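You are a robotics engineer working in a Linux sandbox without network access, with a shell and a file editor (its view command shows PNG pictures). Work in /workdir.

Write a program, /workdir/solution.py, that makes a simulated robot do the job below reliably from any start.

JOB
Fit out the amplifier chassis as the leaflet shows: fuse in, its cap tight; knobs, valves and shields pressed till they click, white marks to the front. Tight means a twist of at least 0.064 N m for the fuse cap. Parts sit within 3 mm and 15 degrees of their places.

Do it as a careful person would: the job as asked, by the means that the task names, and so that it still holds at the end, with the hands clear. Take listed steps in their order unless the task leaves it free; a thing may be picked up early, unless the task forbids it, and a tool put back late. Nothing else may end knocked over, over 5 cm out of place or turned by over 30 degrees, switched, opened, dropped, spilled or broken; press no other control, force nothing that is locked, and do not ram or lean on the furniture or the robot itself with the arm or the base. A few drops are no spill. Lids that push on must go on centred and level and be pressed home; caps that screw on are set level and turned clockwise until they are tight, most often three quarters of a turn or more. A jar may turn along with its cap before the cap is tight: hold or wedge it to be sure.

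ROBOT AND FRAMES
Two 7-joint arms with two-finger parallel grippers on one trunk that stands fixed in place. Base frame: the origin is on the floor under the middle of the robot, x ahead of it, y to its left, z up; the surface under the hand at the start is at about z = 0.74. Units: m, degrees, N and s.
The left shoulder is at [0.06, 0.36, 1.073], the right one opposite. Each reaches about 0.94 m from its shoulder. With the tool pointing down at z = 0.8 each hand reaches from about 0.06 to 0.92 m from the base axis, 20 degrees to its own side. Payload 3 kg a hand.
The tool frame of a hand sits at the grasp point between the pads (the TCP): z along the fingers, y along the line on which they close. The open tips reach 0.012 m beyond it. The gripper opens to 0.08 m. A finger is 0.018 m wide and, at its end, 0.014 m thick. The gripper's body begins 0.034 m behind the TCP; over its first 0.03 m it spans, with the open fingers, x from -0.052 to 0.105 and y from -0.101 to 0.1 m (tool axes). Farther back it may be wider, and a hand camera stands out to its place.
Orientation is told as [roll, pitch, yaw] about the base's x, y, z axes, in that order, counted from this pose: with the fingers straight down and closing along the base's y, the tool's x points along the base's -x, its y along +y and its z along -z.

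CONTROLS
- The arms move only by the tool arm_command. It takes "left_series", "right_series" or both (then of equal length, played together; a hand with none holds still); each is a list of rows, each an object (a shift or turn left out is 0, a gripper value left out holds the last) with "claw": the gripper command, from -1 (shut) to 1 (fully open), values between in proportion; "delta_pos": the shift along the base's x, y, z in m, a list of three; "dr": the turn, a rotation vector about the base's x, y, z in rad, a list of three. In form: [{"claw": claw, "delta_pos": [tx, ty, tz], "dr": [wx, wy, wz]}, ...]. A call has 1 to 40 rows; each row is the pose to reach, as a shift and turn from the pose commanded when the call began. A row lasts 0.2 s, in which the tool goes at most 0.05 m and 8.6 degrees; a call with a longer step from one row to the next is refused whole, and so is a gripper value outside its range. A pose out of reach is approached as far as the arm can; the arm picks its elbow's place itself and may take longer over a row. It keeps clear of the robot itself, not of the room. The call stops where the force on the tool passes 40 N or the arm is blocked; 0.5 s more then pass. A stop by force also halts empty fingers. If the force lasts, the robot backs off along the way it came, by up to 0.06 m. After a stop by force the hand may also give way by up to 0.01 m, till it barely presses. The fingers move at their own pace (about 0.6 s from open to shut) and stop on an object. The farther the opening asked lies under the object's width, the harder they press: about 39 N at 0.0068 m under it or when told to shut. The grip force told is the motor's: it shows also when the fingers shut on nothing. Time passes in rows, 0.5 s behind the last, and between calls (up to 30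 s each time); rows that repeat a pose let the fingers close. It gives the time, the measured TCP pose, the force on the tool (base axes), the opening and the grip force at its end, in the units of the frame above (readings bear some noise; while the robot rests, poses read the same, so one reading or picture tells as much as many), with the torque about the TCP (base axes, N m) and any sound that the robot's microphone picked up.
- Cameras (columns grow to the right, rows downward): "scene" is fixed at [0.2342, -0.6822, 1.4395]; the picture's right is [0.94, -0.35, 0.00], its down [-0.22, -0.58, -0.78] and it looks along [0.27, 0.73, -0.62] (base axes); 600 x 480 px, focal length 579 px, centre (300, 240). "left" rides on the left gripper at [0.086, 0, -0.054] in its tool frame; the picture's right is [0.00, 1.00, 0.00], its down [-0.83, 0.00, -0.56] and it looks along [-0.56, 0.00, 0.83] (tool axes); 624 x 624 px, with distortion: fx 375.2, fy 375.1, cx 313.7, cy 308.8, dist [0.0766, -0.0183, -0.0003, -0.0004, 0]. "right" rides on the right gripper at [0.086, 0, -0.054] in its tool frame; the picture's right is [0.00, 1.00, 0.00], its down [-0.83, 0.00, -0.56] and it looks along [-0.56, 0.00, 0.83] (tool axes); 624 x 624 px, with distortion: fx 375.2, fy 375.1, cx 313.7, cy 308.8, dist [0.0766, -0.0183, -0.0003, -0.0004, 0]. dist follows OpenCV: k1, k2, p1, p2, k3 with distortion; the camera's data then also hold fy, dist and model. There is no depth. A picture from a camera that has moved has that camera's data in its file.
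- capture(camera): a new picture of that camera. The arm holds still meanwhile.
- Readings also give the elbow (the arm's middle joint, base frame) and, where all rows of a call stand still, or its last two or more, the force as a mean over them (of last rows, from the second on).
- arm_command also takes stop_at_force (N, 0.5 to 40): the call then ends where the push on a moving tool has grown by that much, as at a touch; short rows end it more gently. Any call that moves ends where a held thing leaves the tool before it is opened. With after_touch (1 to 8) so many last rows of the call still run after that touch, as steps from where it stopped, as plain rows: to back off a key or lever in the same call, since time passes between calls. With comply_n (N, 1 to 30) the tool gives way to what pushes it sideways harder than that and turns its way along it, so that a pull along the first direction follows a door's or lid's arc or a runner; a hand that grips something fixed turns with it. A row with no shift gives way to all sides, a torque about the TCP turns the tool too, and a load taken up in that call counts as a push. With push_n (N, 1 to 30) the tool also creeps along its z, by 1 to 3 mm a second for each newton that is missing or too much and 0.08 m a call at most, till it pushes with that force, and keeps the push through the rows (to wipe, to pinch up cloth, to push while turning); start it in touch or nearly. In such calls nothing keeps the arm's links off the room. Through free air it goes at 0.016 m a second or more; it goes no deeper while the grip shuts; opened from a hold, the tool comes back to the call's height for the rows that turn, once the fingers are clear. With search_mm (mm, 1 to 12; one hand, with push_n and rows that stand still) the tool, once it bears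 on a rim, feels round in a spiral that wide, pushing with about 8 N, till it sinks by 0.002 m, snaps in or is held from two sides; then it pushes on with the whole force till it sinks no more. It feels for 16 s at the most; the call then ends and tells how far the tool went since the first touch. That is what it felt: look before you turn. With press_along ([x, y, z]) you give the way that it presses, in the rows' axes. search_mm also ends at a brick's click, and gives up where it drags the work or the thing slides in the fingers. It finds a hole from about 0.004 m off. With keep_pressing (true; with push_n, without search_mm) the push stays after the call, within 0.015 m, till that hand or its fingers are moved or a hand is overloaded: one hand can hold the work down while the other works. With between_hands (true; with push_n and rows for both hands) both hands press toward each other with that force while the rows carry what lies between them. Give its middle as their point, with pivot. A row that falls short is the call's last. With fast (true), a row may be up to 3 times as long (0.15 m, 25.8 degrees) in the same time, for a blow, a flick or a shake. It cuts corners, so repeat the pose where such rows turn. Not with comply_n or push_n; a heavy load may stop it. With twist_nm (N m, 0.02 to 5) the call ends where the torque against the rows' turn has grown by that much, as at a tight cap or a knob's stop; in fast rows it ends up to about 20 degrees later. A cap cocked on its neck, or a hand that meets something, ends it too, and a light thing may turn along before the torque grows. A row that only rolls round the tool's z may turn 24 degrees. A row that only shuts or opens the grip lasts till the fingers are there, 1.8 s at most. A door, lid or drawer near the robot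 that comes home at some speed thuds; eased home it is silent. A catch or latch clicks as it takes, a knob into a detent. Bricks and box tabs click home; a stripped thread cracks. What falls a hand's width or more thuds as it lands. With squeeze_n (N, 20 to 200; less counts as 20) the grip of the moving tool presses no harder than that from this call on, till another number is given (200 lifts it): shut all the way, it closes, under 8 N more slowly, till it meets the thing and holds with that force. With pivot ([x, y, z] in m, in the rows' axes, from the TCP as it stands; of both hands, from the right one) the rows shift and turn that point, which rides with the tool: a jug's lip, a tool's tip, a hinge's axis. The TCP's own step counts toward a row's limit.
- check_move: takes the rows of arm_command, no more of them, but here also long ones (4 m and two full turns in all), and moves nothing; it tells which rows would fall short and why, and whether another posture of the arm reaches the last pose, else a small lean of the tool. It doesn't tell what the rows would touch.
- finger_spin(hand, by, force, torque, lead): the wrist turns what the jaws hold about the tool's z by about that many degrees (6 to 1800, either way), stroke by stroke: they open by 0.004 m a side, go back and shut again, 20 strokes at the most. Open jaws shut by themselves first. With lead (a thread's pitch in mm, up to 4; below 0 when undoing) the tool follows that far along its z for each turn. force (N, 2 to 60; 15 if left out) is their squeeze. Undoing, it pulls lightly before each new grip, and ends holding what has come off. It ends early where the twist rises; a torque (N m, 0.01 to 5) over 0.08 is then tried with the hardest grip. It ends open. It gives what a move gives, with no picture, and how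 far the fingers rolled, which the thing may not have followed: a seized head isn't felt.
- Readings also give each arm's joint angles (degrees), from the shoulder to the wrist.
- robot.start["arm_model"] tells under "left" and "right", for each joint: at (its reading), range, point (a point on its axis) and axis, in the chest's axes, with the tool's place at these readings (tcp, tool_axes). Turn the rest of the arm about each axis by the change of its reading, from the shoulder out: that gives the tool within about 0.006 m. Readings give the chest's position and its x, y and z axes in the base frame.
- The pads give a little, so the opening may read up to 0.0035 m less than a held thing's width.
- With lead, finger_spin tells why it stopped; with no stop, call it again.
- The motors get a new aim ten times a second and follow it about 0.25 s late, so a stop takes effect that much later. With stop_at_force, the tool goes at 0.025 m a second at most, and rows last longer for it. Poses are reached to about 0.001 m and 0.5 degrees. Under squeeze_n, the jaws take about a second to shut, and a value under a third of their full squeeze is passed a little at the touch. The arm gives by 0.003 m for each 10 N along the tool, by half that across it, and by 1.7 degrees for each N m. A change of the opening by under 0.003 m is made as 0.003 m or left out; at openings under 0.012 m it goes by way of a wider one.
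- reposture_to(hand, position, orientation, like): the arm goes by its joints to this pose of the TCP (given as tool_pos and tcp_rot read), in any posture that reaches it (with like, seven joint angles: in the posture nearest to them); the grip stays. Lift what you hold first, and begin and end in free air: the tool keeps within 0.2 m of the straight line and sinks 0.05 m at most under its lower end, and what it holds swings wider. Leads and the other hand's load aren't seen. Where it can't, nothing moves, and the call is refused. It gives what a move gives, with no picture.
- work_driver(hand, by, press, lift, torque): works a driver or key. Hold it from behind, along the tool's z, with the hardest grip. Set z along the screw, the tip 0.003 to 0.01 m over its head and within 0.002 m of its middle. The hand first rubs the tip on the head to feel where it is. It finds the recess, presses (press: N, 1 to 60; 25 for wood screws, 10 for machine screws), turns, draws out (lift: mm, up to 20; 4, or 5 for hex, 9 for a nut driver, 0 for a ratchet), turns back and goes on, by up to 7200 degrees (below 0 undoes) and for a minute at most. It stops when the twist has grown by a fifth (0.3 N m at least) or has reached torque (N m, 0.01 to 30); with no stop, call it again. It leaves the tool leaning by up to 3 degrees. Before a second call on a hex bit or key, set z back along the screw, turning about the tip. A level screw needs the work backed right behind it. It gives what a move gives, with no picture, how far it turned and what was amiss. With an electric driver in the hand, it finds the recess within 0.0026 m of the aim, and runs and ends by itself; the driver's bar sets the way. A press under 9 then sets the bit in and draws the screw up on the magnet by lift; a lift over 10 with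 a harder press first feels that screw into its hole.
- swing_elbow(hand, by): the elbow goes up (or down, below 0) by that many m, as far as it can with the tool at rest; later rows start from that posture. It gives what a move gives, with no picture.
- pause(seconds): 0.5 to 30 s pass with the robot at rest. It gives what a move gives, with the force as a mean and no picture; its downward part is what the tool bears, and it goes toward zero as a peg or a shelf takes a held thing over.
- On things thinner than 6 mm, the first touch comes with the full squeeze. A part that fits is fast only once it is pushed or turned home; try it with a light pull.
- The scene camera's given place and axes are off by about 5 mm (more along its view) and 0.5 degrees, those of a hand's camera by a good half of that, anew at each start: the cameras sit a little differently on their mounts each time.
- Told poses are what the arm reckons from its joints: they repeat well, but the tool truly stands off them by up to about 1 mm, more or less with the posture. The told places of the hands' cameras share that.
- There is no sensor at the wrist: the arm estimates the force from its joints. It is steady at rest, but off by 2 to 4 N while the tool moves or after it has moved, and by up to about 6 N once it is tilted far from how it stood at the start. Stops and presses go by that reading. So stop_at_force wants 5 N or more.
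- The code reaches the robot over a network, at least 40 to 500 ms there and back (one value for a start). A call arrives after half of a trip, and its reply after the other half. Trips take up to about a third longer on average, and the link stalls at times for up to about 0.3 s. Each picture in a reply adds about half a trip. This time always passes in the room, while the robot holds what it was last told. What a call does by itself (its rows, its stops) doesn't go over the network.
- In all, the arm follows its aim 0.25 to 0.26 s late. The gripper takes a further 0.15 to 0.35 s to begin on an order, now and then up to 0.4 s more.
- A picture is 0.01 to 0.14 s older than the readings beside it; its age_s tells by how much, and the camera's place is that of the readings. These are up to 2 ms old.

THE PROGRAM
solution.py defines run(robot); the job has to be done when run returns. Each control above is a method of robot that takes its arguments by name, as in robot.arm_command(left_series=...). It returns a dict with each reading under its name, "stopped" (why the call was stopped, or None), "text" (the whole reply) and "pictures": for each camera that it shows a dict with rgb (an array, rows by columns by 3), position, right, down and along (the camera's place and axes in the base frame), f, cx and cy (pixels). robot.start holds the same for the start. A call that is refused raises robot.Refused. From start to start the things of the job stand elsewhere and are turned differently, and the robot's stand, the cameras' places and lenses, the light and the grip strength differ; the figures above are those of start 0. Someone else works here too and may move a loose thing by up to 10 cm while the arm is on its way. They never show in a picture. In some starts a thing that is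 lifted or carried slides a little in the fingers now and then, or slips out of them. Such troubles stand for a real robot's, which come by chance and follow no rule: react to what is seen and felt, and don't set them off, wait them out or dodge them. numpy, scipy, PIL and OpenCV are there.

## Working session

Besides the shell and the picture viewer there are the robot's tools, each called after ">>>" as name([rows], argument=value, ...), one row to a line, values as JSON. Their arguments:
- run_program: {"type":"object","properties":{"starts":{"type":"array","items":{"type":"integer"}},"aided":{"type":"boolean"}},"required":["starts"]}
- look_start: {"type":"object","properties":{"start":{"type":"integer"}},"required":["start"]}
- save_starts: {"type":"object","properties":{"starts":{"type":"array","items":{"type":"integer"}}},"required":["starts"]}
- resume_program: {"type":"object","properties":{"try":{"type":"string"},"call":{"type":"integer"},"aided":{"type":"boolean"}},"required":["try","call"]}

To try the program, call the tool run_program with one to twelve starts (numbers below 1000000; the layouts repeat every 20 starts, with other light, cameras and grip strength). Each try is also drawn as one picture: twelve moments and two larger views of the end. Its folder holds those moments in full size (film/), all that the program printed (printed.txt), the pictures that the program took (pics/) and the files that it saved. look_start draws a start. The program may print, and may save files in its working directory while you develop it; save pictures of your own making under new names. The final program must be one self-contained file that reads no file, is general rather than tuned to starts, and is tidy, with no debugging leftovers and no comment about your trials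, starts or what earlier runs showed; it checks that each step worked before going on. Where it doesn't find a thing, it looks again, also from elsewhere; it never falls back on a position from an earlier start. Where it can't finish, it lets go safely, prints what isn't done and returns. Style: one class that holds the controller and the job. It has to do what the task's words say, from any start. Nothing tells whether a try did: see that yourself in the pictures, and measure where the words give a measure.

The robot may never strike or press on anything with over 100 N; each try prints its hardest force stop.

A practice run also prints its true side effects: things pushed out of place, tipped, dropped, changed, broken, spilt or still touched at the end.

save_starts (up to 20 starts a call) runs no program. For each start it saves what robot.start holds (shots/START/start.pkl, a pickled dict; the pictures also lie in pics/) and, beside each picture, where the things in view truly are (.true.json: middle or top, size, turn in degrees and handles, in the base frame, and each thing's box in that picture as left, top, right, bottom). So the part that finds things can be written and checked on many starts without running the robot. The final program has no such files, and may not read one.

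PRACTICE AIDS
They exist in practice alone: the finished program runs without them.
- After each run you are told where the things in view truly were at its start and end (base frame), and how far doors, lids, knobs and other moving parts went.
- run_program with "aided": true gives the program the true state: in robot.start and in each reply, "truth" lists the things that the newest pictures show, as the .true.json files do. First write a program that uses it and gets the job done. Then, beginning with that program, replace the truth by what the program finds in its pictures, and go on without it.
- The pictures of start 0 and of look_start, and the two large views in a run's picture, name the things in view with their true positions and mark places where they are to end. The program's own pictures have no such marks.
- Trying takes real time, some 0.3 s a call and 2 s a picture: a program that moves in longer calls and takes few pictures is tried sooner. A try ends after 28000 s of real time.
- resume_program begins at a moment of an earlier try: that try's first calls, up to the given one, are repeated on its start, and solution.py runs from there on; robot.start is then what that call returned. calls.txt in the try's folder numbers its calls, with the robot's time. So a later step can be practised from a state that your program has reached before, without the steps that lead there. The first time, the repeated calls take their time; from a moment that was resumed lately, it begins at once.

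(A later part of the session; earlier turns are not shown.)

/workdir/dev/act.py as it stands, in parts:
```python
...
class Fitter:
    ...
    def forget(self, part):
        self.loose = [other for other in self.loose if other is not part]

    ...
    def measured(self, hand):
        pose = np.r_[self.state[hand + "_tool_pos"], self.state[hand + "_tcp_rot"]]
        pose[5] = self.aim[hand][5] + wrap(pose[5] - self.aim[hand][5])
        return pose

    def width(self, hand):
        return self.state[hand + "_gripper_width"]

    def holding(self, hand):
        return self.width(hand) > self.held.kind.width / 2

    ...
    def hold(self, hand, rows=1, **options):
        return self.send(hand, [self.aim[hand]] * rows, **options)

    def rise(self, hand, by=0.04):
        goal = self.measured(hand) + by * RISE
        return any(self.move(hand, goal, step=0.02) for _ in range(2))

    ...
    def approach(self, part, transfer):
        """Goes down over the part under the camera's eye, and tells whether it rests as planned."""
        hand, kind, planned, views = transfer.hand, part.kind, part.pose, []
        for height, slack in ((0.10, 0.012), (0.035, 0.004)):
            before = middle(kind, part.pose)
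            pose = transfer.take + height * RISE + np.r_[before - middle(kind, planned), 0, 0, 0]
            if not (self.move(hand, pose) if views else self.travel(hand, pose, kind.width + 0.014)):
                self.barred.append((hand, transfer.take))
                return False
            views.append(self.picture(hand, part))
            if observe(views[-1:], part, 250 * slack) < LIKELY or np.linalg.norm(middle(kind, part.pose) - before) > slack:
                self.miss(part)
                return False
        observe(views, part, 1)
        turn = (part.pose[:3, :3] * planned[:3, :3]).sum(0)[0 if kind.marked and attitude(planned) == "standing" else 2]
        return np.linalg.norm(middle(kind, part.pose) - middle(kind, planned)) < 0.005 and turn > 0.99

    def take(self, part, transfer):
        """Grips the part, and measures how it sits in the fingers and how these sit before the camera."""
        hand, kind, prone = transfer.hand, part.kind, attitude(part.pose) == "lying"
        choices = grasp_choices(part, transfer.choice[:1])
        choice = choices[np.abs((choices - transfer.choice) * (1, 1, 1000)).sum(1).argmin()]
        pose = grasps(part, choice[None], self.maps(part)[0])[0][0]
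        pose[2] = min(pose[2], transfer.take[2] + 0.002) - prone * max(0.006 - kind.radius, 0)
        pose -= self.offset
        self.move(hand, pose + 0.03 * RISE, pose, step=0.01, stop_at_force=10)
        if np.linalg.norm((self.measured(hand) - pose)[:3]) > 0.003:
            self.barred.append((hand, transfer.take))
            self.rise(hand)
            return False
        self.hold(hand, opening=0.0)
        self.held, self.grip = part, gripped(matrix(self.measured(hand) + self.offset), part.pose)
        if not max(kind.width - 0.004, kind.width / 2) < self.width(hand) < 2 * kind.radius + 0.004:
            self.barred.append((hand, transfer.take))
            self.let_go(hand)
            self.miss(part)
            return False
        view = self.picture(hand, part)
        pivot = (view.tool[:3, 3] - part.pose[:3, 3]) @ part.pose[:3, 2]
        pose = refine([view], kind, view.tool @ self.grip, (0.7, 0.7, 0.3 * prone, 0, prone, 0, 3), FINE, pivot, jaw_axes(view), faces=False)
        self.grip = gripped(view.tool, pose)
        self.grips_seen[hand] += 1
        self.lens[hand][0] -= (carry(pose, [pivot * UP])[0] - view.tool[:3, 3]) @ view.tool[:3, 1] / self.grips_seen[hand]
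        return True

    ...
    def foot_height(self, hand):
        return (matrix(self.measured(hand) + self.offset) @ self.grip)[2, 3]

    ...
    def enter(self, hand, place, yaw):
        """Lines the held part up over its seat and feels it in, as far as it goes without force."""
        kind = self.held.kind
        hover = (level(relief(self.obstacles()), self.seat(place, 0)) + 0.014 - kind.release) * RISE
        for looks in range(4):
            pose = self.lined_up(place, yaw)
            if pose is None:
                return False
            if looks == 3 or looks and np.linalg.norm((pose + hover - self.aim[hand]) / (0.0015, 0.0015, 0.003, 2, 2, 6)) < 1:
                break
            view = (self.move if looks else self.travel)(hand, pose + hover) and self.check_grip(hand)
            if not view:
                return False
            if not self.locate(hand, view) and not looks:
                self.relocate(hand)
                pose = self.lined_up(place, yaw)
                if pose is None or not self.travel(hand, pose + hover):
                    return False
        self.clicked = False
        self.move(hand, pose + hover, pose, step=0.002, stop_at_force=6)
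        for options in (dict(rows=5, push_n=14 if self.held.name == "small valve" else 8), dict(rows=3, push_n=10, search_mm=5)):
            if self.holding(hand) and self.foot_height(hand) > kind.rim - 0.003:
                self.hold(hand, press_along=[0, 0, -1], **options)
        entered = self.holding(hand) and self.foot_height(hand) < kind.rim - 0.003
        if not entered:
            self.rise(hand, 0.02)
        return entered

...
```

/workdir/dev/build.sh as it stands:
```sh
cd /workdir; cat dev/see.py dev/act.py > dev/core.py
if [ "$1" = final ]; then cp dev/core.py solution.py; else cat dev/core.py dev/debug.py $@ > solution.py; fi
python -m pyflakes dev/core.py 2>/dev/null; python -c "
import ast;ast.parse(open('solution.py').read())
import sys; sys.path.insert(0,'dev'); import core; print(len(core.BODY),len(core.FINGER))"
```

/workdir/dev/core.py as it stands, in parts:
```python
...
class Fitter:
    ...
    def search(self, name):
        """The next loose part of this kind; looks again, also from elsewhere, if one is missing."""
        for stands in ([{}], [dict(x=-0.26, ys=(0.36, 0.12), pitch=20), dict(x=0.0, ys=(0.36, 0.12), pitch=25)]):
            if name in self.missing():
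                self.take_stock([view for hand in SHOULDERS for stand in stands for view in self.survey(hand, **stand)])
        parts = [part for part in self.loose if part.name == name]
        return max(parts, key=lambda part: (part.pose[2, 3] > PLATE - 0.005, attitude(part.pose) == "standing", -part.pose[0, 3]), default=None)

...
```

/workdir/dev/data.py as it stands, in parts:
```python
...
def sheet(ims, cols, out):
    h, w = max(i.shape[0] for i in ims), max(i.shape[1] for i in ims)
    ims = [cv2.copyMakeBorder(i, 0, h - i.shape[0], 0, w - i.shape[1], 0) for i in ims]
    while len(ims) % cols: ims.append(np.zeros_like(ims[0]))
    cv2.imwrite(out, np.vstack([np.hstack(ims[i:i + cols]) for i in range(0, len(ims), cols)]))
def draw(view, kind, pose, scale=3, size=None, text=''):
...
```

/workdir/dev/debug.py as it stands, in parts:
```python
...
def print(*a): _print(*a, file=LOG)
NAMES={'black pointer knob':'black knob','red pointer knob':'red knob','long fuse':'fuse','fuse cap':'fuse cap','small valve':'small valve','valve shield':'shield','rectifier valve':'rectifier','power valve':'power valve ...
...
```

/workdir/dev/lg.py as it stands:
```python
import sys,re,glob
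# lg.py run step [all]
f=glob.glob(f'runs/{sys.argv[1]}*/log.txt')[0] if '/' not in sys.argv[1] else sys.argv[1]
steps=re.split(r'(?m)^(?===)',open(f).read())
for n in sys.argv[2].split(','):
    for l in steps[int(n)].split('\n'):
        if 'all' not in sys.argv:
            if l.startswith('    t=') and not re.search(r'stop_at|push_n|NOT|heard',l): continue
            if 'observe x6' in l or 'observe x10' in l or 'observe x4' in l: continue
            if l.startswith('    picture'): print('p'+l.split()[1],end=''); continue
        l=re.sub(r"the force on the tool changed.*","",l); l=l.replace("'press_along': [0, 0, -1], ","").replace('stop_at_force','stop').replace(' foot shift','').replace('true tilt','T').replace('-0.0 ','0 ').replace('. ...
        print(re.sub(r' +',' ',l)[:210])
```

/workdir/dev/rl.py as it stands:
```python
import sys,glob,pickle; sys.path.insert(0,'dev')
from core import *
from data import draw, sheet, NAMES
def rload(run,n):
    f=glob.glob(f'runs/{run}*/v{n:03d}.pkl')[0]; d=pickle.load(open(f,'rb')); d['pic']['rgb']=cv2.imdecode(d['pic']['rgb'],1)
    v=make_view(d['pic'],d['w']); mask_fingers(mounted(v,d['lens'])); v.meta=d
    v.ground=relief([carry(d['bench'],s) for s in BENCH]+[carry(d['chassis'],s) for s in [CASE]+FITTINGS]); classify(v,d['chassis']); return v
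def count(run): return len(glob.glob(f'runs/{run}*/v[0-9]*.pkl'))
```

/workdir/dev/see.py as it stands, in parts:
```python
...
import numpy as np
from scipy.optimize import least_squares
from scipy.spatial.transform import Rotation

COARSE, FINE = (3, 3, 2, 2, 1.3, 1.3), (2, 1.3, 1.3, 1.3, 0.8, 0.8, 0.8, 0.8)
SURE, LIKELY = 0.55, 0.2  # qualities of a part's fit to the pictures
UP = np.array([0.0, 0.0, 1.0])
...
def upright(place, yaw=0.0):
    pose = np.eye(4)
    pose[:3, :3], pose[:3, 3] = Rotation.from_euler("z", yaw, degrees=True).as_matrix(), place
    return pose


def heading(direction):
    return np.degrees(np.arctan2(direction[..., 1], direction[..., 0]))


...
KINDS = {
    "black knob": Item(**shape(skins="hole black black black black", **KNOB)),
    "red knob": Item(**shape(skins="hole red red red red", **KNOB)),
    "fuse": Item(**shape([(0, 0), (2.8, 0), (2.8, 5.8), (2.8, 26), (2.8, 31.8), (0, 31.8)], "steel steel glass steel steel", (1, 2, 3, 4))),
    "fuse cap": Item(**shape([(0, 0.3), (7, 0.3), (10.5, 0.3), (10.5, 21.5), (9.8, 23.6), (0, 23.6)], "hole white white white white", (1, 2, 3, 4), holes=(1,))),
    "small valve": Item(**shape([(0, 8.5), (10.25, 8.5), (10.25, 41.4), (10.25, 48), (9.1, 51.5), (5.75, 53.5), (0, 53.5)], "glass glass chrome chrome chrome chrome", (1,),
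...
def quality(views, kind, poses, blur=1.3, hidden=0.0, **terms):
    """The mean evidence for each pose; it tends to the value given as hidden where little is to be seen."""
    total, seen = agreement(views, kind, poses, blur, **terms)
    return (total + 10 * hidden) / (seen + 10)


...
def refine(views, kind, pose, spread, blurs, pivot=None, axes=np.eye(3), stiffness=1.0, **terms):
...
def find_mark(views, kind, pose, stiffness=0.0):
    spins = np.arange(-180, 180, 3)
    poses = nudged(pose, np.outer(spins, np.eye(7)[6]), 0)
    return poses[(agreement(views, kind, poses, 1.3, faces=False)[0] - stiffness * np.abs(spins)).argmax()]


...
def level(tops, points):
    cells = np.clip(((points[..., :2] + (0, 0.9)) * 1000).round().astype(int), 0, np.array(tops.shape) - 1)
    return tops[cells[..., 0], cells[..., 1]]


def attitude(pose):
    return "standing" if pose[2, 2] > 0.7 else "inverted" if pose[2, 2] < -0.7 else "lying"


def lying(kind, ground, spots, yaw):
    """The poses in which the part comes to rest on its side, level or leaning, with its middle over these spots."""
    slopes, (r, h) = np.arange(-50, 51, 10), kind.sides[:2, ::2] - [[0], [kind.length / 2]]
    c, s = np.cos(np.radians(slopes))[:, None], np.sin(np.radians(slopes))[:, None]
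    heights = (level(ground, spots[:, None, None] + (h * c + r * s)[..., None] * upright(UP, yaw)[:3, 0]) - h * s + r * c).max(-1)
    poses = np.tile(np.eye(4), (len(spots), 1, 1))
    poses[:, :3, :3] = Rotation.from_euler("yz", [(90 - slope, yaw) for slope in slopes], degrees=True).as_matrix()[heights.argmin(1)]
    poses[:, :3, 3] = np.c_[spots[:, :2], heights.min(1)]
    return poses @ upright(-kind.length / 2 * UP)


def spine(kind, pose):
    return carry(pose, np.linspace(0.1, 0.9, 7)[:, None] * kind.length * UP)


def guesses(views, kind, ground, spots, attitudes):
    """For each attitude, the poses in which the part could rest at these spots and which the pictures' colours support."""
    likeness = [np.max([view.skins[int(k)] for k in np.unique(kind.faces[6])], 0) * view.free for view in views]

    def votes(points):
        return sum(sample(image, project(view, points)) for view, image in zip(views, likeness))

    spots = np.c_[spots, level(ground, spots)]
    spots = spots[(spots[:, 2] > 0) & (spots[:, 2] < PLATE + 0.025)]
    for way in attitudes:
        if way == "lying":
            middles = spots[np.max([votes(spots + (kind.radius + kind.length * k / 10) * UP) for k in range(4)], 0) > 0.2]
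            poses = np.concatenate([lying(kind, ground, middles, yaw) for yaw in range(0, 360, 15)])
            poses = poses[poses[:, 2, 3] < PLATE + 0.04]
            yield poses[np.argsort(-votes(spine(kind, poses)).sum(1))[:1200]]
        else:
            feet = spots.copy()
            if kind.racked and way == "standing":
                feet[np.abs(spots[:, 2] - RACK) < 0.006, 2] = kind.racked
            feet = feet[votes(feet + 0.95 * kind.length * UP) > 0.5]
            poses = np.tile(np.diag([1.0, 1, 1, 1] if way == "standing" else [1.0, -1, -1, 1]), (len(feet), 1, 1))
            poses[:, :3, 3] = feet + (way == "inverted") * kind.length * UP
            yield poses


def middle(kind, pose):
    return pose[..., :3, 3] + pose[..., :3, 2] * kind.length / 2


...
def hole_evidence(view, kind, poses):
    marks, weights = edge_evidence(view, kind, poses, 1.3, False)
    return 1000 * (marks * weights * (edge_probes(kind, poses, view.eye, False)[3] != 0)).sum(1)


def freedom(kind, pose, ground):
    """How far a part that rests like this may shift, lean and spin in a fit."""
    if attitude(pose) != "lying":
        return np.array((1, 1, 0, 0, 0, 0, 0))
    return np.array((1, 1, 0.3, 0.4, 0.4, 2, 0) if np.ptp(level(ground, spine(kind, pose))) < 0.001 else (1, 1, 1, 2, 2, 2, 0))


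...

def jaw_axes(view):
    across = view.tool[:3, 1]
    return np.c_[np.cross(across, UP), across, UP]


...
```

```bash
cd /workdir; python - <<'EOF'
s=open('dev/see.py').read()
s=s.replace("from scipy.optimize import least_squares\n","from scipy.optimize import least_squares\nfrom scipy.signal import argrelmin\n")
a=s.index('def lying(kind, ground'); b=s.index('def spine(')
s=s[:a]+'''def lying(kind, place, yaw, slope=0):
    """The pose of a part that lies with its middle at this place."""
    pose = upright(place)
    pose[:3, :3] = Rotation.from_euler("yz", (90 - slope, yaw), degrees=True).as_matrix()
    return pose @ upright(-kind.length / 2 * UP)


def perches(kind, ground, spots, yaw):
    """The poses in which the part can rest on its side, level or leaning, with its middle over these spots."""
    slopes, (r, h) = np.arange(-50, 51, 10), kind.sides[:2, ::2] - [[0], [kind.length / 2]]
    c, s = np.cos(np.radians(slopes))[:, None], np.sin(np.radians(slopes))[:, None]
    heights = (level(ground, spots[:, None, None] + (h * c + r * s)[..., None] * upright(UP, yaw)[:3, 0]) - h * s + r * c).max(-1)
    spot, slope = argrelmin(heights, axis=1)
    poses = np.array([lying(kind, np.zeros(3), yaw, angle) for angle in slopes])[slope]
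    poses[:, :3, 3] += np.c_[spots[spot, :2], heights[spot, slope]]
    return poses


'''+s[b:]
s=s.replace("np.concatenate([lying(kind, ground, middles, yaw) for","np.concatenate([perches(kind, ground, middles, yaw) for")
a=s.index('def freedom('); b=s.index('def jaw_axes(')
s=s[:a]+'''def propped(kind, pose, ground):
    return np.ptp(level(ground, spine(kind, pose))) > 0.001


def freedom(views, kind, pose):
    """How far a part that rests like this may shift, lean and spin in a fit; it takes several pictures to tell how a propped one lies."""
    if attitude(pose) != "lying":
        return np.array((1, 1, 0, 0, 0, 0, 0))
    return np.array((2, 2, 2, 5, 5, 5, 0) if len(views) > 2 and propped(kind, pose, views[0].ground) else (1, 1, 0.3, 0.4, 0.4, 2, 0))


def rivals(kind, pose, ground):
    """The poses worth trying for a part seen like this, the likeliest first; a squat part looks much the same standing and lying."""
    spot = np.r_[middle(kind, pose)[:2], level(ground, middle(kind, pose))]
    prone = [lying(kind, spot + kind.radius * UP, heading(pose[:3, 2]) + turn) for turn in (0, 45, 90, 135)]
    if attitude(pose) == "lying":
        poses = [pose if propped(kind, pose, ground) else prone[0], *prone[1:], upright(spot)]
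    else:
        poses = [pose, *prone]
    return poses if kind.length < 3 * kind.radius else poses[:1]


def observe(views, part, spread):
    """Fits a resting part to the pictures, which end is which and white mark included, and tells how well it fits."""
    kind, ground = part.kind, views[0].ground
    poses = np.array([refine(views, kind, pose, spread * freedom(views, kind, pose), COARSE, paint=False) for pose in rivals(kind, part.pose, ground)])
    pose = poses[(quality(views, kind, poses, paint=False) - 0.05 * (np.arange(len(poses)) > 0)).argmax()]
    ends, prone, play = [pose], attitude(pose) == "lying", freedom(views, kind, pose)
    if not kind.racked or kind.marked and prone and len(views) > 2:
        ends.append(refine(views, kind, pose @ upright(kind.length * UP) * (1, -1, -1, 1), spread * play, COARSE, paint=False))
    ends = np.array([find_mark(views, kind, end) if kind.marked else end for end in ends])
    pose = ends[(quality(views, kind, ends) + 0.01 * sum(hole_evidence(view, kind, ends) for view in views) - 0.05 * np.arange(len(ends))).argmax()]
    if prone:
        pose[2, 3] += max(level(ground, middle(kind, pose)) + kind.radius - middle(kind, pose)[2], 0)
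    part.pose = refine(views, kind, pose, 0.8 * play + 3 * np.eye(7)[6], FINE, faces=False)
    return quality(views, kind, part.pose[None], hidden=SURE)[0]


'''+s[b:]
open('dev/see.py','w').write(s)
EOF
sh dev/build.sh; timeout 560 python dev/rs.py new 038 > /tmp/rs_new.txt 2>&1; cat /tmp/rs_new.txt | cut -c1-200
```

```text
1125 168
038 264 86 10s power  e[ 1. -0. -1.] 54/54 
038 264 99 13s power  e[ 1.  0. -1.] 53/54 
038 267 51 23s fuse c e[-1.  1.  1.] 90/90 
038 268 71 6s shield e[ 1. -2. -1.] 89/90 
```

```bash
cd /workdir; cat > dev/sq.py <<'EOF'
# close looks at squat parts: does observe keep (or find) the true attitude?
from rl import *
import time
np.set_printoptions(precision=0,suppress=True,linewidth=170)
n_ok=0; t0=time.time(); rng=np.random.default_rng(0); fixed=0; tried=0
for run in sorted(sum([glob.glob(f'runs/{a}*') for a in sys.argv[1:]],[])):
    run=run.split('/')[1]; log=open(f'runs/{run}/log.txt').read().split('\n')
    for a,b in zip(log,log[1:]):
        if a.startswith('    picture') and b.startswith('   observe x1') and ('knob' in b or 'cap' in b):
            n=int(a.split()[1]); name='fuse cap' if 'cap' in b else 'red knob' if 'red' in b else 'black knob'
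            if name!='fuse cap' and n%3: continue
            v=rload(run,n); d=v.meta; k=KINDS[name]
            ps=[p for a_,p in d['loose'] if a_==name]; T=[t for t in d['truth'] if NAMES.get(t['name'])==name]
            if not ps or not T: continue
            pose=min(ps,key=lambda p:np.linalg.norm((middle(k,p)-v.tool[:3,3])[:2])); t=min(T,key=lambda t:np.linalg.norm(middle(k,pose)-t['centre']))
            if np.linalg.norm(middle(k,pose)-t['centre'])>0.012: continue
            p=Item(name=name,kind=k,pose=pose.copy()); q=observe([v],p,2); tilt=np.degrees(np.arccos(np.clip(p.pose[2,2],-1,1)))
            if abs(tilt-t['tilt'])>12 or np.linalg.norm(middle(k,p.pose)-t['centre'])>0.004: print(run[:3],run[-3:],n,name,f"q {q:.2f} {attitude(pose)} -> {tilt:.0f}/{t['tilt']}",(middle(k,p.pose)-t['centre'])*1000,flush=True)
            else: n_ok+=1
print('ok',n_ok,time.time()-t0)
EOF
pkill -f "rs.py old"; (timeout 1500 python dev/rs.py new 032 033 036 > /tmp/rs_new.txt 2>&1 &); timeout 570 python dev/sq.py 038 036 035 033 032 | cut -c1-160
```

```text
032 232 84 fuse cap q 1.01 standing -> 0/90 [ 1. -2.  2.]
032 232 85 fuse cap q 0.97 standing -> 0/90 [-1. -1.  2.]
032 233 63 fuse cap q 1.07 lying -> 0/88 [ 1. -0.  2.]
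032 233 64 fuse cap q -0.07 lying -> 89/88 [-5.  7.  2.]
032 233 71 fuse cap q 1.06 lying -> 0/88 [ 1. -0.  2.]
032 233 72 fuse cap q -0.01 lying -> 0/88 [-2.  9.  2.]
ok 176 177.19794344902039
```

```bash
cd /workdir; python dev/lg.py 032_start232 6 | cut -c1-170 | grep -v "^ t=" | head -40; python dev/lg.py 032_start233 6 | cut -c1-170 | grep -v "^ t=" | head -24
cat > dev/q4.py <<'EOF'
from rl import *
ims=[]
for run,n in (('032_start232',84),('032_start232',85),('032_start233',63),('032_start233',64)):
    v=rload(run,n); d=v.meta; k=KINDS['fuse cap']; pose=[p for a,p in d['loose'] if a=='fuse cap'][0]
    t=[t for t in d['truth'] if t['name']=='fuse cap'][0]; print(t)
    ps=np.array([refine([v],k,p,2*freedom([v],k,p),COARSE,paint=False) for p in rivals(k,pose,v.ground)])
    q=quality([v],k,ps,paint=False); print(n,np.round(q,2),[attitude(p) for p in ps])
    ims+=[draw(v,k,ps[0],scale=1.5,size=(170,170),text=f"{n} {q[0]:.2f}"),draw(v,k,ps[1+q[1:].argmax()],scale=1.5,size=(170,170),text=f"{q[1:].max():.2f}")]
sheet(ims,4,'/tmp/v.png')
EOF
python dev/q4.py
```

```text
== fuse cap (-0.006, -0.075)
 plan 3.0s fuse cap rel [ 4.2 -332.7 760.8] tilt 0 mark 1 | err [-0.1 -1. -0.2] T 0 mark 115 right cost 1.3 standing final True [594.9 -264 770 | 0 0 -40.0] -> [584.4 -6.
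p67 observe x1 q 1.16 fuse cap rel [ 4.4 -332.6 760.8] tilt 0 mark 1 | err [ 0.1 -0.9 -0.2] T 0 mark 115
p68 observe x1 q 1.00 fuse cap rel [ 4.8 -332.9 760.8] tilt 0 mark 1 | err [ 0.5 -1.3 -0.2] T 0 mark 115
 observe x2 q 1.10 fuse cap rel [ 4.8 -332.9 760.8] tilt 0 mark 0 | err [ 0.5 -1.3 -0.2] T 0 mark 115
p69 took lens 0.05 lean 0 fuse cap rel [ 4.9 -333.2 760.3] tilt 0.5 mark 0 | err [ 0.6 -1.5 -0.7] T 0 mark 116
 DROP [ -0.34 -203.41 868.7 ]
 entered False foot 868.9
p70p71p72p73p74p75 stock 6s: 11 loose
 plan 11.0s fuse cap rel [ 4. -189.2 760.8] tilt 0 mark 0 | err [-2.4 -2.5 1.8] T 90 mark 98 right cost 0.2 standing final False [605.7 -159.6 837.5 | 0 0 20.0] -> [430.3
p76 observe x1 q 0.89 power valve rel [ 14.1 -227.6 800. ] tilt 0 mark -160 | err [-0.3 -0.9 -0. ] T 0 mark -160
p77 observe x1 q 0.78 power valve rel [ 14.3 -228.1 800. ] tilt 0 mark -160 | err [-0.1 -1.5 -0. ] T 0 mark -160
 observe x2 q 0.83 power valve rel [ 14.3 -228. 800. ] tilt 0 mark -160 | err [-0.1 -1.3 -0. ] T 0 mark -160
p78 took lens 0.03 lean 0.2 power valve rel [ 14.9 -227.5 800.5] tilt 0.4 mark -160 | err [ 0.5 -0.8 0.5] T 0 mark -160
p79 track q 0.41 [-0.06 -0. -0. ] lean 0.2->0.2 spin 0 power valve rel [-159.9 -0. 818.5] tilt 0.4 mark -179 | err [ 0.4 -0.5 0.5] T 0 mark -179
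 plan 8.2s fuse cap rel [ 4. -189.2 760.8] tilt 0 mark 0 | err [-2.4 -2.5 1.8] T 90 mark 98 left cost 0 standing final False [534.9 -158.7 837.5 | 0 0 0.0] -> [485.3 38.8
p80 observe x1 q 0.93 power valve rel [ -54.3 -225.4 800. ] tilt 0 mark -178 | err [ 1.3 1.2 -0. ] T 0 mark -180
p81 observe x1 q 0.91 power valve rel [ -54.4 -225.9 800. ] tilt 0 mark -178 | err [ 1.2 0.7 -0. ] T 0 mark -180
 observe x2 q 0.91 power valve rel [ -54.5 -225.9 800. ] tilt 0 mark -179 | err [ 1.1 0.7 -0. ] T 0 mark -180
p82 took lens -0.01 lean -0.1 power valve rel [ -54. -225.3 800.2] tilt 0.4 mark -179 | err [ 1.6 1.3 -0.8] T 1 mark -180
p83 track q 0.74 [-0.04 -0. -0. ] lean -0.1->-0.1 spin 2 power valve rel [-104.1 -30.1 817.7] tilt 0.4 mark 179 | err [ 1.3 0.4 -0.3] T 1 mark -180
 plan 2.1s fuse cap rel [ 4. -189.2 760.8] tilt 0 mark 0 | err [-2.4 -2.5 1.8] T 90 mark 98 right cost 5.7 standing final True [594.6 -120.5 770 | 0 15 -80.0] -> [584.4 -
p84 observe x1 q 0.99 fuse cap rel [ 7. -189.1 760.8] tilt 0 mark 0 | err [ 0.6 -2.5 1.8] T 90 mark 98
p85 observe x1 q 0.78 fuse cap rel [ 5.8 -187.6 760.8] tilt 0 mark 0 | err [-0.6 -1. 1.8] T 90 mark 98
 observe x2 q 0.84 fuse cap rel [ 6.3 -189.1 760.8] tilt 0 mark -0 | err [-0.1 -2.4 1.8] T 90 mark 98
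p86 took lens -0.04 lean 15 fuse cap rel [ 7.2 -189.7 761. ] tilt 0.4 mark 0 | err [ 0.7 -3. 2. ] T 90 mark 100
p87 track q 0.39 [-1.9 0. 7.38] lean 15.0->15 spin 0 fuse cap rel [ -5.6 -75.5 850.4] tilt 0.4 mark -170 | err [-1.2 1.1 -5.6] T 90 mark -71
 ticks 3 shift [ 0.6 -1.08] yaw -0.04 
p88 track q 0.48 [0.11 0. 0.03] lean 15.0->15 spin 0 fuse cap rel [ -6.4 -74.7 859.5] tilt 0.4 mark -170 | err [-0.5 0.9 -5.5] T 90 mark -71
 ticks 3 shift [-0.9 1.31] yaw 0.06 
 entered False foot 845.6
p89 track q 0.40 [0.35 0. 0.1 ] lean 15.0->15 spin 0 fuse cap rel [ -5.6 -75.7 859.4] tilt 0.4 mark -170 | err [-0.5 0.2 -5.6] T 90 mark -71
 ticks 3 shift [ 0.38 -0.18] yaw 0.02 
 entered False foot 845.9
p90 track q 0.49 [-0.21 0. -0.06] lean 15.0->15 spin 0 fuse cap rel [ -6.1 -74.7 858.7] tilt 0.6 mark -170 | err [-0.7 1. -5.3] T 90 mark -71
 ticks 3 shift [-0.3 0.36] yaw 0.05 
 entered False foot 845.6
p91 track q 0.36 [-0.06 0. -0.01] lean 15.0->15 spin 0 fuse cap rel [-164.3 78.9 781.5] tilt 0.4 mark 120 | err [ 2.7 -0.2 -5.5] T 91 mark -143
 plan 6.0s fuse cap rel [-164.3 80.3 760.8] tilt 0 mark 119 | err [1.7 0.2 1.8] T 90 mark -140 left cost 1.3 standing final True [425.7 149.2 770 | 0 0 -40.0] -> [584.2 -
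p92 observe x1 q 0.88 fuse cap rel [-166.4 84.4 760.8] tilt 0 mark 120 | err [-0.4 4.3 1.8] T 90 mark -140
== fuse cap (-0.006, -0.075)
 plan 6.4s fuse cap rel [-162.1 -122.2 760.8] tilt 0 mark -0 | err [-0.2 -1. -0.2] T 0 mark 67 left cost 1.1 standing final True [477.8 -3 770 | 0 0 -10.0] -> [634 43.8 8
p46 observe x1 q 1.20 fuse cap rel [-160.4 -121.9 760.8] tilt 0 mark -0 | err [ 1.5 -0.7 -0.2] T 0 mark 67
p47 observe x1 q 1.10 fuse cap rel [-160.4 -121.7 760.8] tilt 0 mark 0 | err [ 1.6 -0.6 -0.2] T 0 mark 67
 observe x2 q 1.17 fuse cap rel [-160.4 -121.9 760.8] tilt 0 mark 1 | err [ 1.5 -0.7 -0.2] T 0 mark 67
p48 took lens 0.00 lean 0 fuse cap rel [-161.9 -121.1 762.2] tilt 0.4 mark 1 | err [-0. 0.1 1.2] T 0 mark 67
 DROP [-84.84 -98.74 847.97]
 entered False foot 847.2
p49p50p51p52p53p54 stock 6s: 10 loose
 plan 9.6s fuse cap rel [-152.3 -99.4 759.3] tilt 90.9 mark -1 | err [-0.3 -1.3 0.3] T 90 mark -1 left cost 1.4 lying final False [491 19.6 763.8 | 0 0 -1.0] -> [477.3 25
p55 observe x1 q 1.23 fuse cap rel [-150.4 -98.3 759.4] tilt 87.8 mark -1 | err [ 1.6 -0.2 0.4] T 90 mark -1
p56 observe x1 q -0.79 fuse cap rel [-150.9 -96.9 759.5] tilt 90.1 mark 180 | err [-26.9 74.3 0.5] T 89 mark 88
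p57p58p59p60p61p62 stock 5s: 10 loose
 plan 8.2s fuse cap rel [-121.9 -182.3 759.8] tilt 89.2 mark -86 | err [-0.1 -2.3 0.8] T 88 mark 94 right cost 2.4 lying final False [518.1 -66.5 771.7 | 0 5 94.3] -> [47
p63 observe x1 q 1.16 fuse cap rel [-120.7 -180.7 759.5] tilt 90.1 mark -85 | err [ 1.1 -0.7 0.5] T 88 mark 94
p64 observe x1 q 0.00 fuse cap rel [-120.7 -180.7 759.5] tilt 90 mark -85 | err [ 1.1 -0.7 0.5] T 88 mark 94
p65p66p67p68p69p70 stock 5s: 10 loose
 plan 7.8s fuse cap rel [-121.9 -182.5 759.6] tilt 89.6 mark -87 | err [-0.2 -2.4 0.6] T 88 mark 94 right cost 2.5 lying final False [518 -66.7 771.7 | 0 5 93.4] -> [476.
p71 observe x1 q 1.21 fuse cap rel [-120.9 -180. 759.5] tilt 89.6 mark 92 | err [0.8 0. 0.5] T 88 mark 94
p72 observe x1 q 0.00 fuse cap rel [-120.9 -180. 759.5] tilt 90 mark 92 | err [0.8 0. 0.5] T 88 mark 94
p73p74p75p76p77p78 stock 4s: 9 loose
p79p80p81p82p83p84p85p86 observe x8 q 0.71 shield rel [-69.5 300.7 779.5] tilt 0 mark -1 | err [ 1.4 -0.4 0.5] T 0 mark -180
 observe x8 q 0.82 shield rel [ -9.7 300.8 779.5] tilt 0 mark -2 | err [ 1.2 -0.4 0.5] T 0 mark -180
 observe x8 q 0.53 shield rel [-129.6 300.6 779.5] tilt 0 mark -1 | err [ 1.3 -0.4 0.5] T 0 mark -180
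{'name': 'fuse cap', 'centre': [0.597, -0.118, 0.759], 'size': [0.021, 0.021, 0.024], 'yaw': -172.0, 'tilt': 90, 'foot_top_z': [0.746, 0.772]}
84 [1.   0.86 0.6  0.9  0.58] ['standing', 'lying', 'lying', 'lying', 'lying']
{'name': 'fuse cap', 'centre': [0.597, -0.118, 0.759], 'size': [0.021, 0.021, 0.024], 'yaw': -172.0, 'tilt': 90, 'foot_top_z': [0.746, 0.772]}
85 [0.95 0.46 0.89 0.57 0.58] ['standing', 'lying', 'lying', 'lying', 'lying']
{'name': 'fuse cap', 'centre': [0.518, -0.061, 0.759], 'size': [0.021, 0.021, 0.024], 'yaw': -176.0, 'tilt': 88, 'foot_top_z': [0.745, 0.773]}
63 [0.9  0.56 0.74 0.58 1.05] ['lying', 'lying', 'lying', 'lying', 'standing']
{'name': 'fuse cap', 'centre': [0.518, -0.061, 0.759], 'size': [0.021, 0.021, 0.024], 'yaw': -176.0, 'tilt': 88, 'foot_top_z': [0.745, 0.773]}
64 [-0.11 -0.34 -0.17 -0.34 -0.09] ['lying', 'lying', 'lying', 'lying', 'standing']
```

View /tmp/v.png

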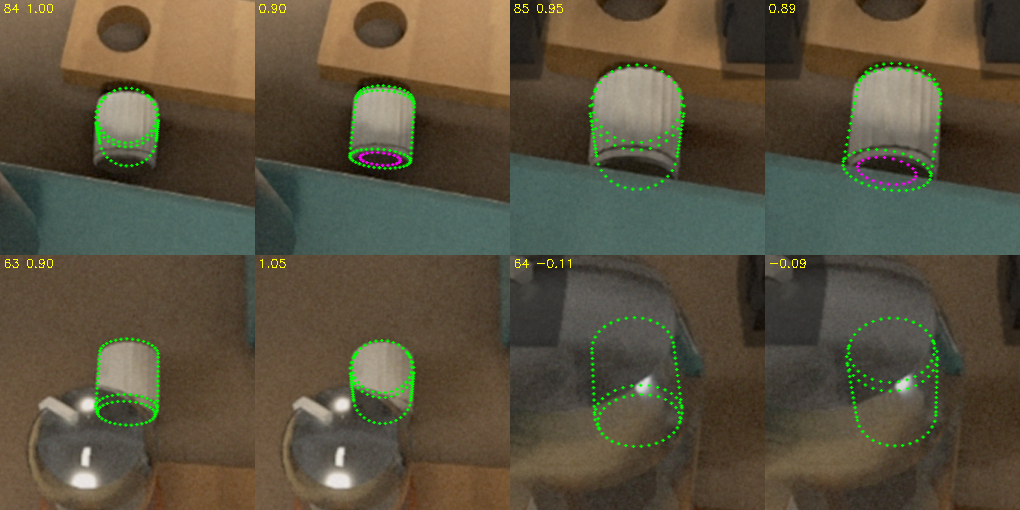

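```bash
cd /workdir; python - <<'EOF'
import re,glob,collections,numpy as np
W=collections.defaultdict(list); Q=collections.defaultdict(list)
for f in sorted(glob.glob('runs/03[0-8]*/log.txt')+glob.glob('runs/02[89]*/log.txt')):
    L=open(f).read().split('\n')
    for i,l in enumerate(L):
        m=re.match(r'   took lens \S+ lean \S+ (.*?) rel .*tilt ([\d.]+) mark.*true tilt (\d+)',l)
        if m:
            w=float(re.search(r' w ([\d.]+)',L[i-2])[1]); W[m[1],'ly' if 45<float(m[2])<135 else 'st','TRUE ly' if 45<int(m[3])<135 else 'TRUE st'].append(w*1000)
        m=re.match(r'   track q (\S+) .*? spin \S+ (.*?) rel .*tilt ([\d.]+) mark.*true tilt (\d+)',l)
        if m: Q[m[2],abs(float(m[3])-int(m[4]))<30].append(float(m[1]))
for k in sorted(W): print(k,len(W[k]),np.round(np.percentile(W[k],[0,5,50,95,100]),1))
for k in sorted(Q): print(k,len(Q[k]),np.round(np.percentile(Q[k],[0,2,10,50,100]),2))
EOF
cat /tmp/rs_new.txt | cut -c1-170
```

```text
('black knob', 'st', 'TRUE st') 193 [20.  20.3 20.8 21.2 21.3]
('fuse', 'ly', 'TRUE ly') 2 [5. 5. 5. 5. 5.]
('fuse', 'st', 'TRUE st') 64 [5.  5.  5.2 5.3 5.4]
('fuse cap', 'ly', 'TRUE ly') 26 [18.7 19.  19.6 19.8 19.8]
('fuse cap', 'st', 'TRUE ly') 2 [18.9 19.1 20.8 22.5 22.7]
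('fuse cap', 'st', 'TRUE st') 64 [19.  19.2 19.7 20.3 20.3]
('power valve', 'ly', 'TRUE ly') 8 [28.6 28.6 28.8 30.8 31.7]
('power valve', 'st', 'TRUE st') 132 [28.4 28.8 28.9 29.2 29.2]
('rectifier', 'ly', 'TRUE ly') 4 [25.5 25.5 25.8 30.8 31.6]
('rectifier', 'st', 'TRUE st') 66 [25.5 25.6 25.9 26.2 26.5]
('red knob', 'st', 'TRUE st') 63 [19.9 20.  20.5 21.2 21.3]
('shield', 'ly', 'TRUE ly') 26 [27.2 27.5 27.8 28.4 28.5]
('shield', 'st', 'TRUE st') 194 [27.6 27.8 28.5 28.6 28.8]
('small valve', 'ly', 'TRUE ly') 1 [19.6 19.6 19.6 19.6 19.6]
('small valve', 'st', 'TRUE st') 192 [19.7 19.8 19.9 20.1 20.2]
('black knob', True) 234 [0.41 0.46 0.6  0.83 1.21]
('fuse', False) 2 [1.08 1.09 1.14 1.36 1.65]
('fuse', True) 75 [0.65 0.75 0.91 1.03 1.34]
('fuse cap', False) 6 [0.08 0.11 0.22 0.4  0.49]
('fuse cap', True) 94 [0.66 0.79 0.98 1.26 1.73]
('power valve', True) 152 [0.41 0.57 0.7  0.9  1.27]
('rectifier', True) 91 [0.19 0.35 0.47 0.68 1.03]
('red knob', True) 72 [0.68 0.69 0.8  1.01 1.37]
('shield', True) 258 [0.64 0.86 1.   1.21 1.66]
('small valve', True) 207 [0.15 0.58 0.66 0.81 1.27]
032 225 25 28s black  e[-0. -0.  0.] 0/0; black  e[-1. -0.  0.] 0/0 
032 225 55 11s fuse c e[-1.  0. -0.] 0/0 
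032 225 80 5s small  e[-1. -1. -0.] 0/0 
032 225 102 11s shield e[-1. -1.  0.] 0/0 
032 225 126 1s power  e[-0.  1. -0.] 0/0 
032 230 40 14s red kn e[-1.  1. -2.] 0/0 
032 230 60 11s fuse c e[ 0. -0.  0.] 89/88 
032 230 80 16s small  e[-0. -6. -1.] 90/90 BAD 
032 230 97 9s small (kept) e[-0. -6.  0.] 90/90 BAD; shield e[ 1. -0.  1.] 0/0 
032 230 110 17s small (kept) e[-0. -7. -0.] 90/90 BAD; rectif e[-2.  0.  1.] 91/93 
032 232 29 18s black  e[1. 0. 0.] 180/180 
032 232 75 26s fuse c e[ 0. -1.  1.] 90/90; black  e[ 1. -0.  0.] 180/180 
032 232 99 14s fuse c e[1. 0. 0.] 90/90 
032 232 134 22s small  e[ 1.  0. -0.] 0/0 
032 232 268 17s shield e[-178.  -28.  -68.] 88/0 BAD; power  e[0. 0. 1.] 95/91 
032 233 29 18s black  e[ 0. -1.  1.] 0/0 
```

```bash
cd /workdir; python - <<'EOF'
import re,glob,collections,numpy as np
D=collections.defaultdict(list); H=collections.defaultdict(list)
def P(l):
    m=re.search(r'n\d+ \[(\S+) (\S+) (\S+) \|.*?err \[(\S+) (\S+) (\S+) \|',l); v=np.array(m.groups(),float); return v[:3],v[:3]+v[3:]
for f in sorted(glob.glob('runs/03[0-8]*/log.txt')+glob.glob('runs/02[89]*/log.txt')):
    L=open(f).read().split('\n'); name=None
    for i,l in enumerate(L):
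        if l.startswith('=='): name=l[3:l.index('(')-1]
        if "'stop_at_force': 6}" in l: first=P(l)[0]
        if l.startswith('   entered True'):
            d=np.linalg.norm((P(L[i-1])[1]-first)[:2]); h=float(l.split()[-1]); D[name].append(d); H[name].append(h)
            if d>3: print(f[5:17],name,round(d,1),h,[x[:60] for x in L[i:i+9] if 'seated' in x])
for k in D: print(k,len(D[k]),np.round(np.percentile(D[k],[50,90,99,100]),1),np.round(np.percentile(H[k],[0,1,50,100]),1))
EOF
```

```text
031_start223 small valve 4.5 803.2 ['   seated False q 1.12 dz -0.4 small valve rel [ -6.   -0.  ']
032_start235 power valve 4.3 808.9 ['   seated True q 0.97 dz 0.3 power valve rel [ 48.   58.  85']
034_start246 small valve 5.3 803.5 ['   seated True q 0.98 dz 0.0 small valve rel [ -6.  110.  83']
035_start250 small valve 4.8 803.8 ['   seated False q 1.00 dz -0.9 small valve rel [ -6.    0.  ']
036_start262 fuse cap 3.0 816.7 ['   seated True q 0.98 dz -0.3 fuse cap rel [ -6.  -75.  827.']
038_start267 fuse cap 9.2 802.4 ['   seated False q 0.19 dz -3.8 fuse cap rel [ -6. -75. 824.]']
black knob 180 [0.4 0.9 1.7 2.5] [803.7 804.  805.5 811.8]
red knob 61 [0.4 0.9 1.5 1.6] [803.7 803.8 805.5 811.8]
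fuse 59 [0.4 0.8 2.2 2.3] [802.1 802.2 805.  816.4]
fuse cap 58 [0.5 1.5 5.7 9.2] [802.4 809.6 816.2 817.2]
small valve 179 [0.6 1.2 4.6 5.3] [802.6 803.2 804.3 807. ]
shield 170 [0.6 1.6 2.1 2.7] [800.7 801.  802.3 803.6]
rectifier 58 [0.5 1.1 1.5 1.7] [803.5 803.6 804.2 811. ]
power valve 116 [0.7 1.2 2.6 4.3] [802.6 803.  804.  811. ]
```

```bash
cd /workdir; pkill -f "rs.py new"; tail -n +17 /tmp/rs_new.txt | cut -c1-170; python - <<'EOF'
s=open('dev/see.py').read()
s=s.replace("for turn in (0, 45, 90, 135)]","for turn in range(0, 360, 45)]")
open('dev/see.py','w').write(s)
s=open('dev/act.py').read()
s=s.replace('''            self.barred.append((hand, transfer.take))
            self.rise(hand)
            return False
        self.hold(hand, opening=0.0)''','''            self.barred.append((hand, transfer.take))
            self.rise(hand)
            self.forget(part)
            return False
        self.hold(hand, opening=0.0)''')
s=s.replace("< self.width(hand) < 2 * kind.radius + 0.004:","< self.width(hand) < (2 * kind.radius + 0.004 if prone else kind.width + 0.0015):")
s=s.replace('''        entered = self.holding(hand) and self.foot_height(hand) < kind.rim - 0.003
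''','''        astray = np.linalg.norm((self.measured(hand) - pose)[:2]) > 0.007 or self.foot_height(hand) < kind.home - 0.005
        entered = self.holding(hand) and self.foot_height(hand) < kind.rim - 0.003 and not astray
''')
open('dev/act.py','w').write(s)
EOF
diff dev/act.py dev/act_038.py; sh dev/build.sh; python dev/q4.py | grep -v "^{"; python - <<'EOF'
import re,glob,numpy as np
H=[]
for f in sorted(glob.glob('/workdir/runs/03[0-8]*/log.txt')+glob.glob('/workdir/runs/02[89]*/log.txt')):
    for st in re.split(r'(?m)^(?===)',open(f).read()):
        if st.startswith('== fuse cap'): H+=[float(x) for x in re.findall(r'entered True foot (\S+)',st)]
print(np.sort(H)[:6])
EOF
```

```text
032 233 54 15s fuse c e[-0. -1.  0.] 91/90 
032 233 106 10s fuse c e[-0. -2.  1.] 89/88; small  e[ 1. -1. -0.] 0/0 
032 233 128 8s shield e[ 1. -1.  1.] 0/0 
032 233 141 7s rectif e[ 4. -2. -3.] 0/0 
507d506
<             self.forget(part)
511c510
<         if not max(kind.width - 0.004, kind.width / 2) < self.width(hand) < (2 * kind.radius + 0.004 if prone else kind.width + 0.0015):
---
>         if not max(kind.width - 0.004, kind.width / 2) < self.width(hand) < 2 * kind.radius + 0.004:
597,598c596
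<         astray = np.linalg.norm((self.measured(hand) - pose)[:2]) > 0.007 or self.foot_height(hand) < kind.home - 0.005
<         entered = self.holding(hand) and self.foot_height(hand) < kind.rim - 0.003 and not astray
---
>         entered = self.holding(hand) and self.foot_height(hand) < kind.rim - 0.003
1125 168
84 [1.   0.86 0.6  0.9  0.58 0.89 0.61 0.89 0.57] ['standing', 'lying', 'lying', 'lying', 'lying', 'lying', 'lying', 'lying', 'lying']
85 [0.95 0.46 0.89 0.57 0.58 0.52 0.96 0.49 0.63] ['standing', 'lying', 'lying', 'lying', 'lying', 'lying', 'lying', 'lying', 'lying']
63 [0.9  0.56 0.74 0.58 0.92 0.52 0.8  0.71 1.05] ['lying', 'lying', 'lying', 'lying', 'lying', 'lying', 'lying', 'lying', 'standing']
64 [-0.11 -0.34 -0.17 -0.34 -0.23 -0.27 -0.29 -0.36 -0.09] ['lying', 'lying', 'lying', 'lying', 'lying', 'lying', 'lying', 'lying', 'standing']
[802.4 815.  815.4 815.5 815.6 815.6]
```

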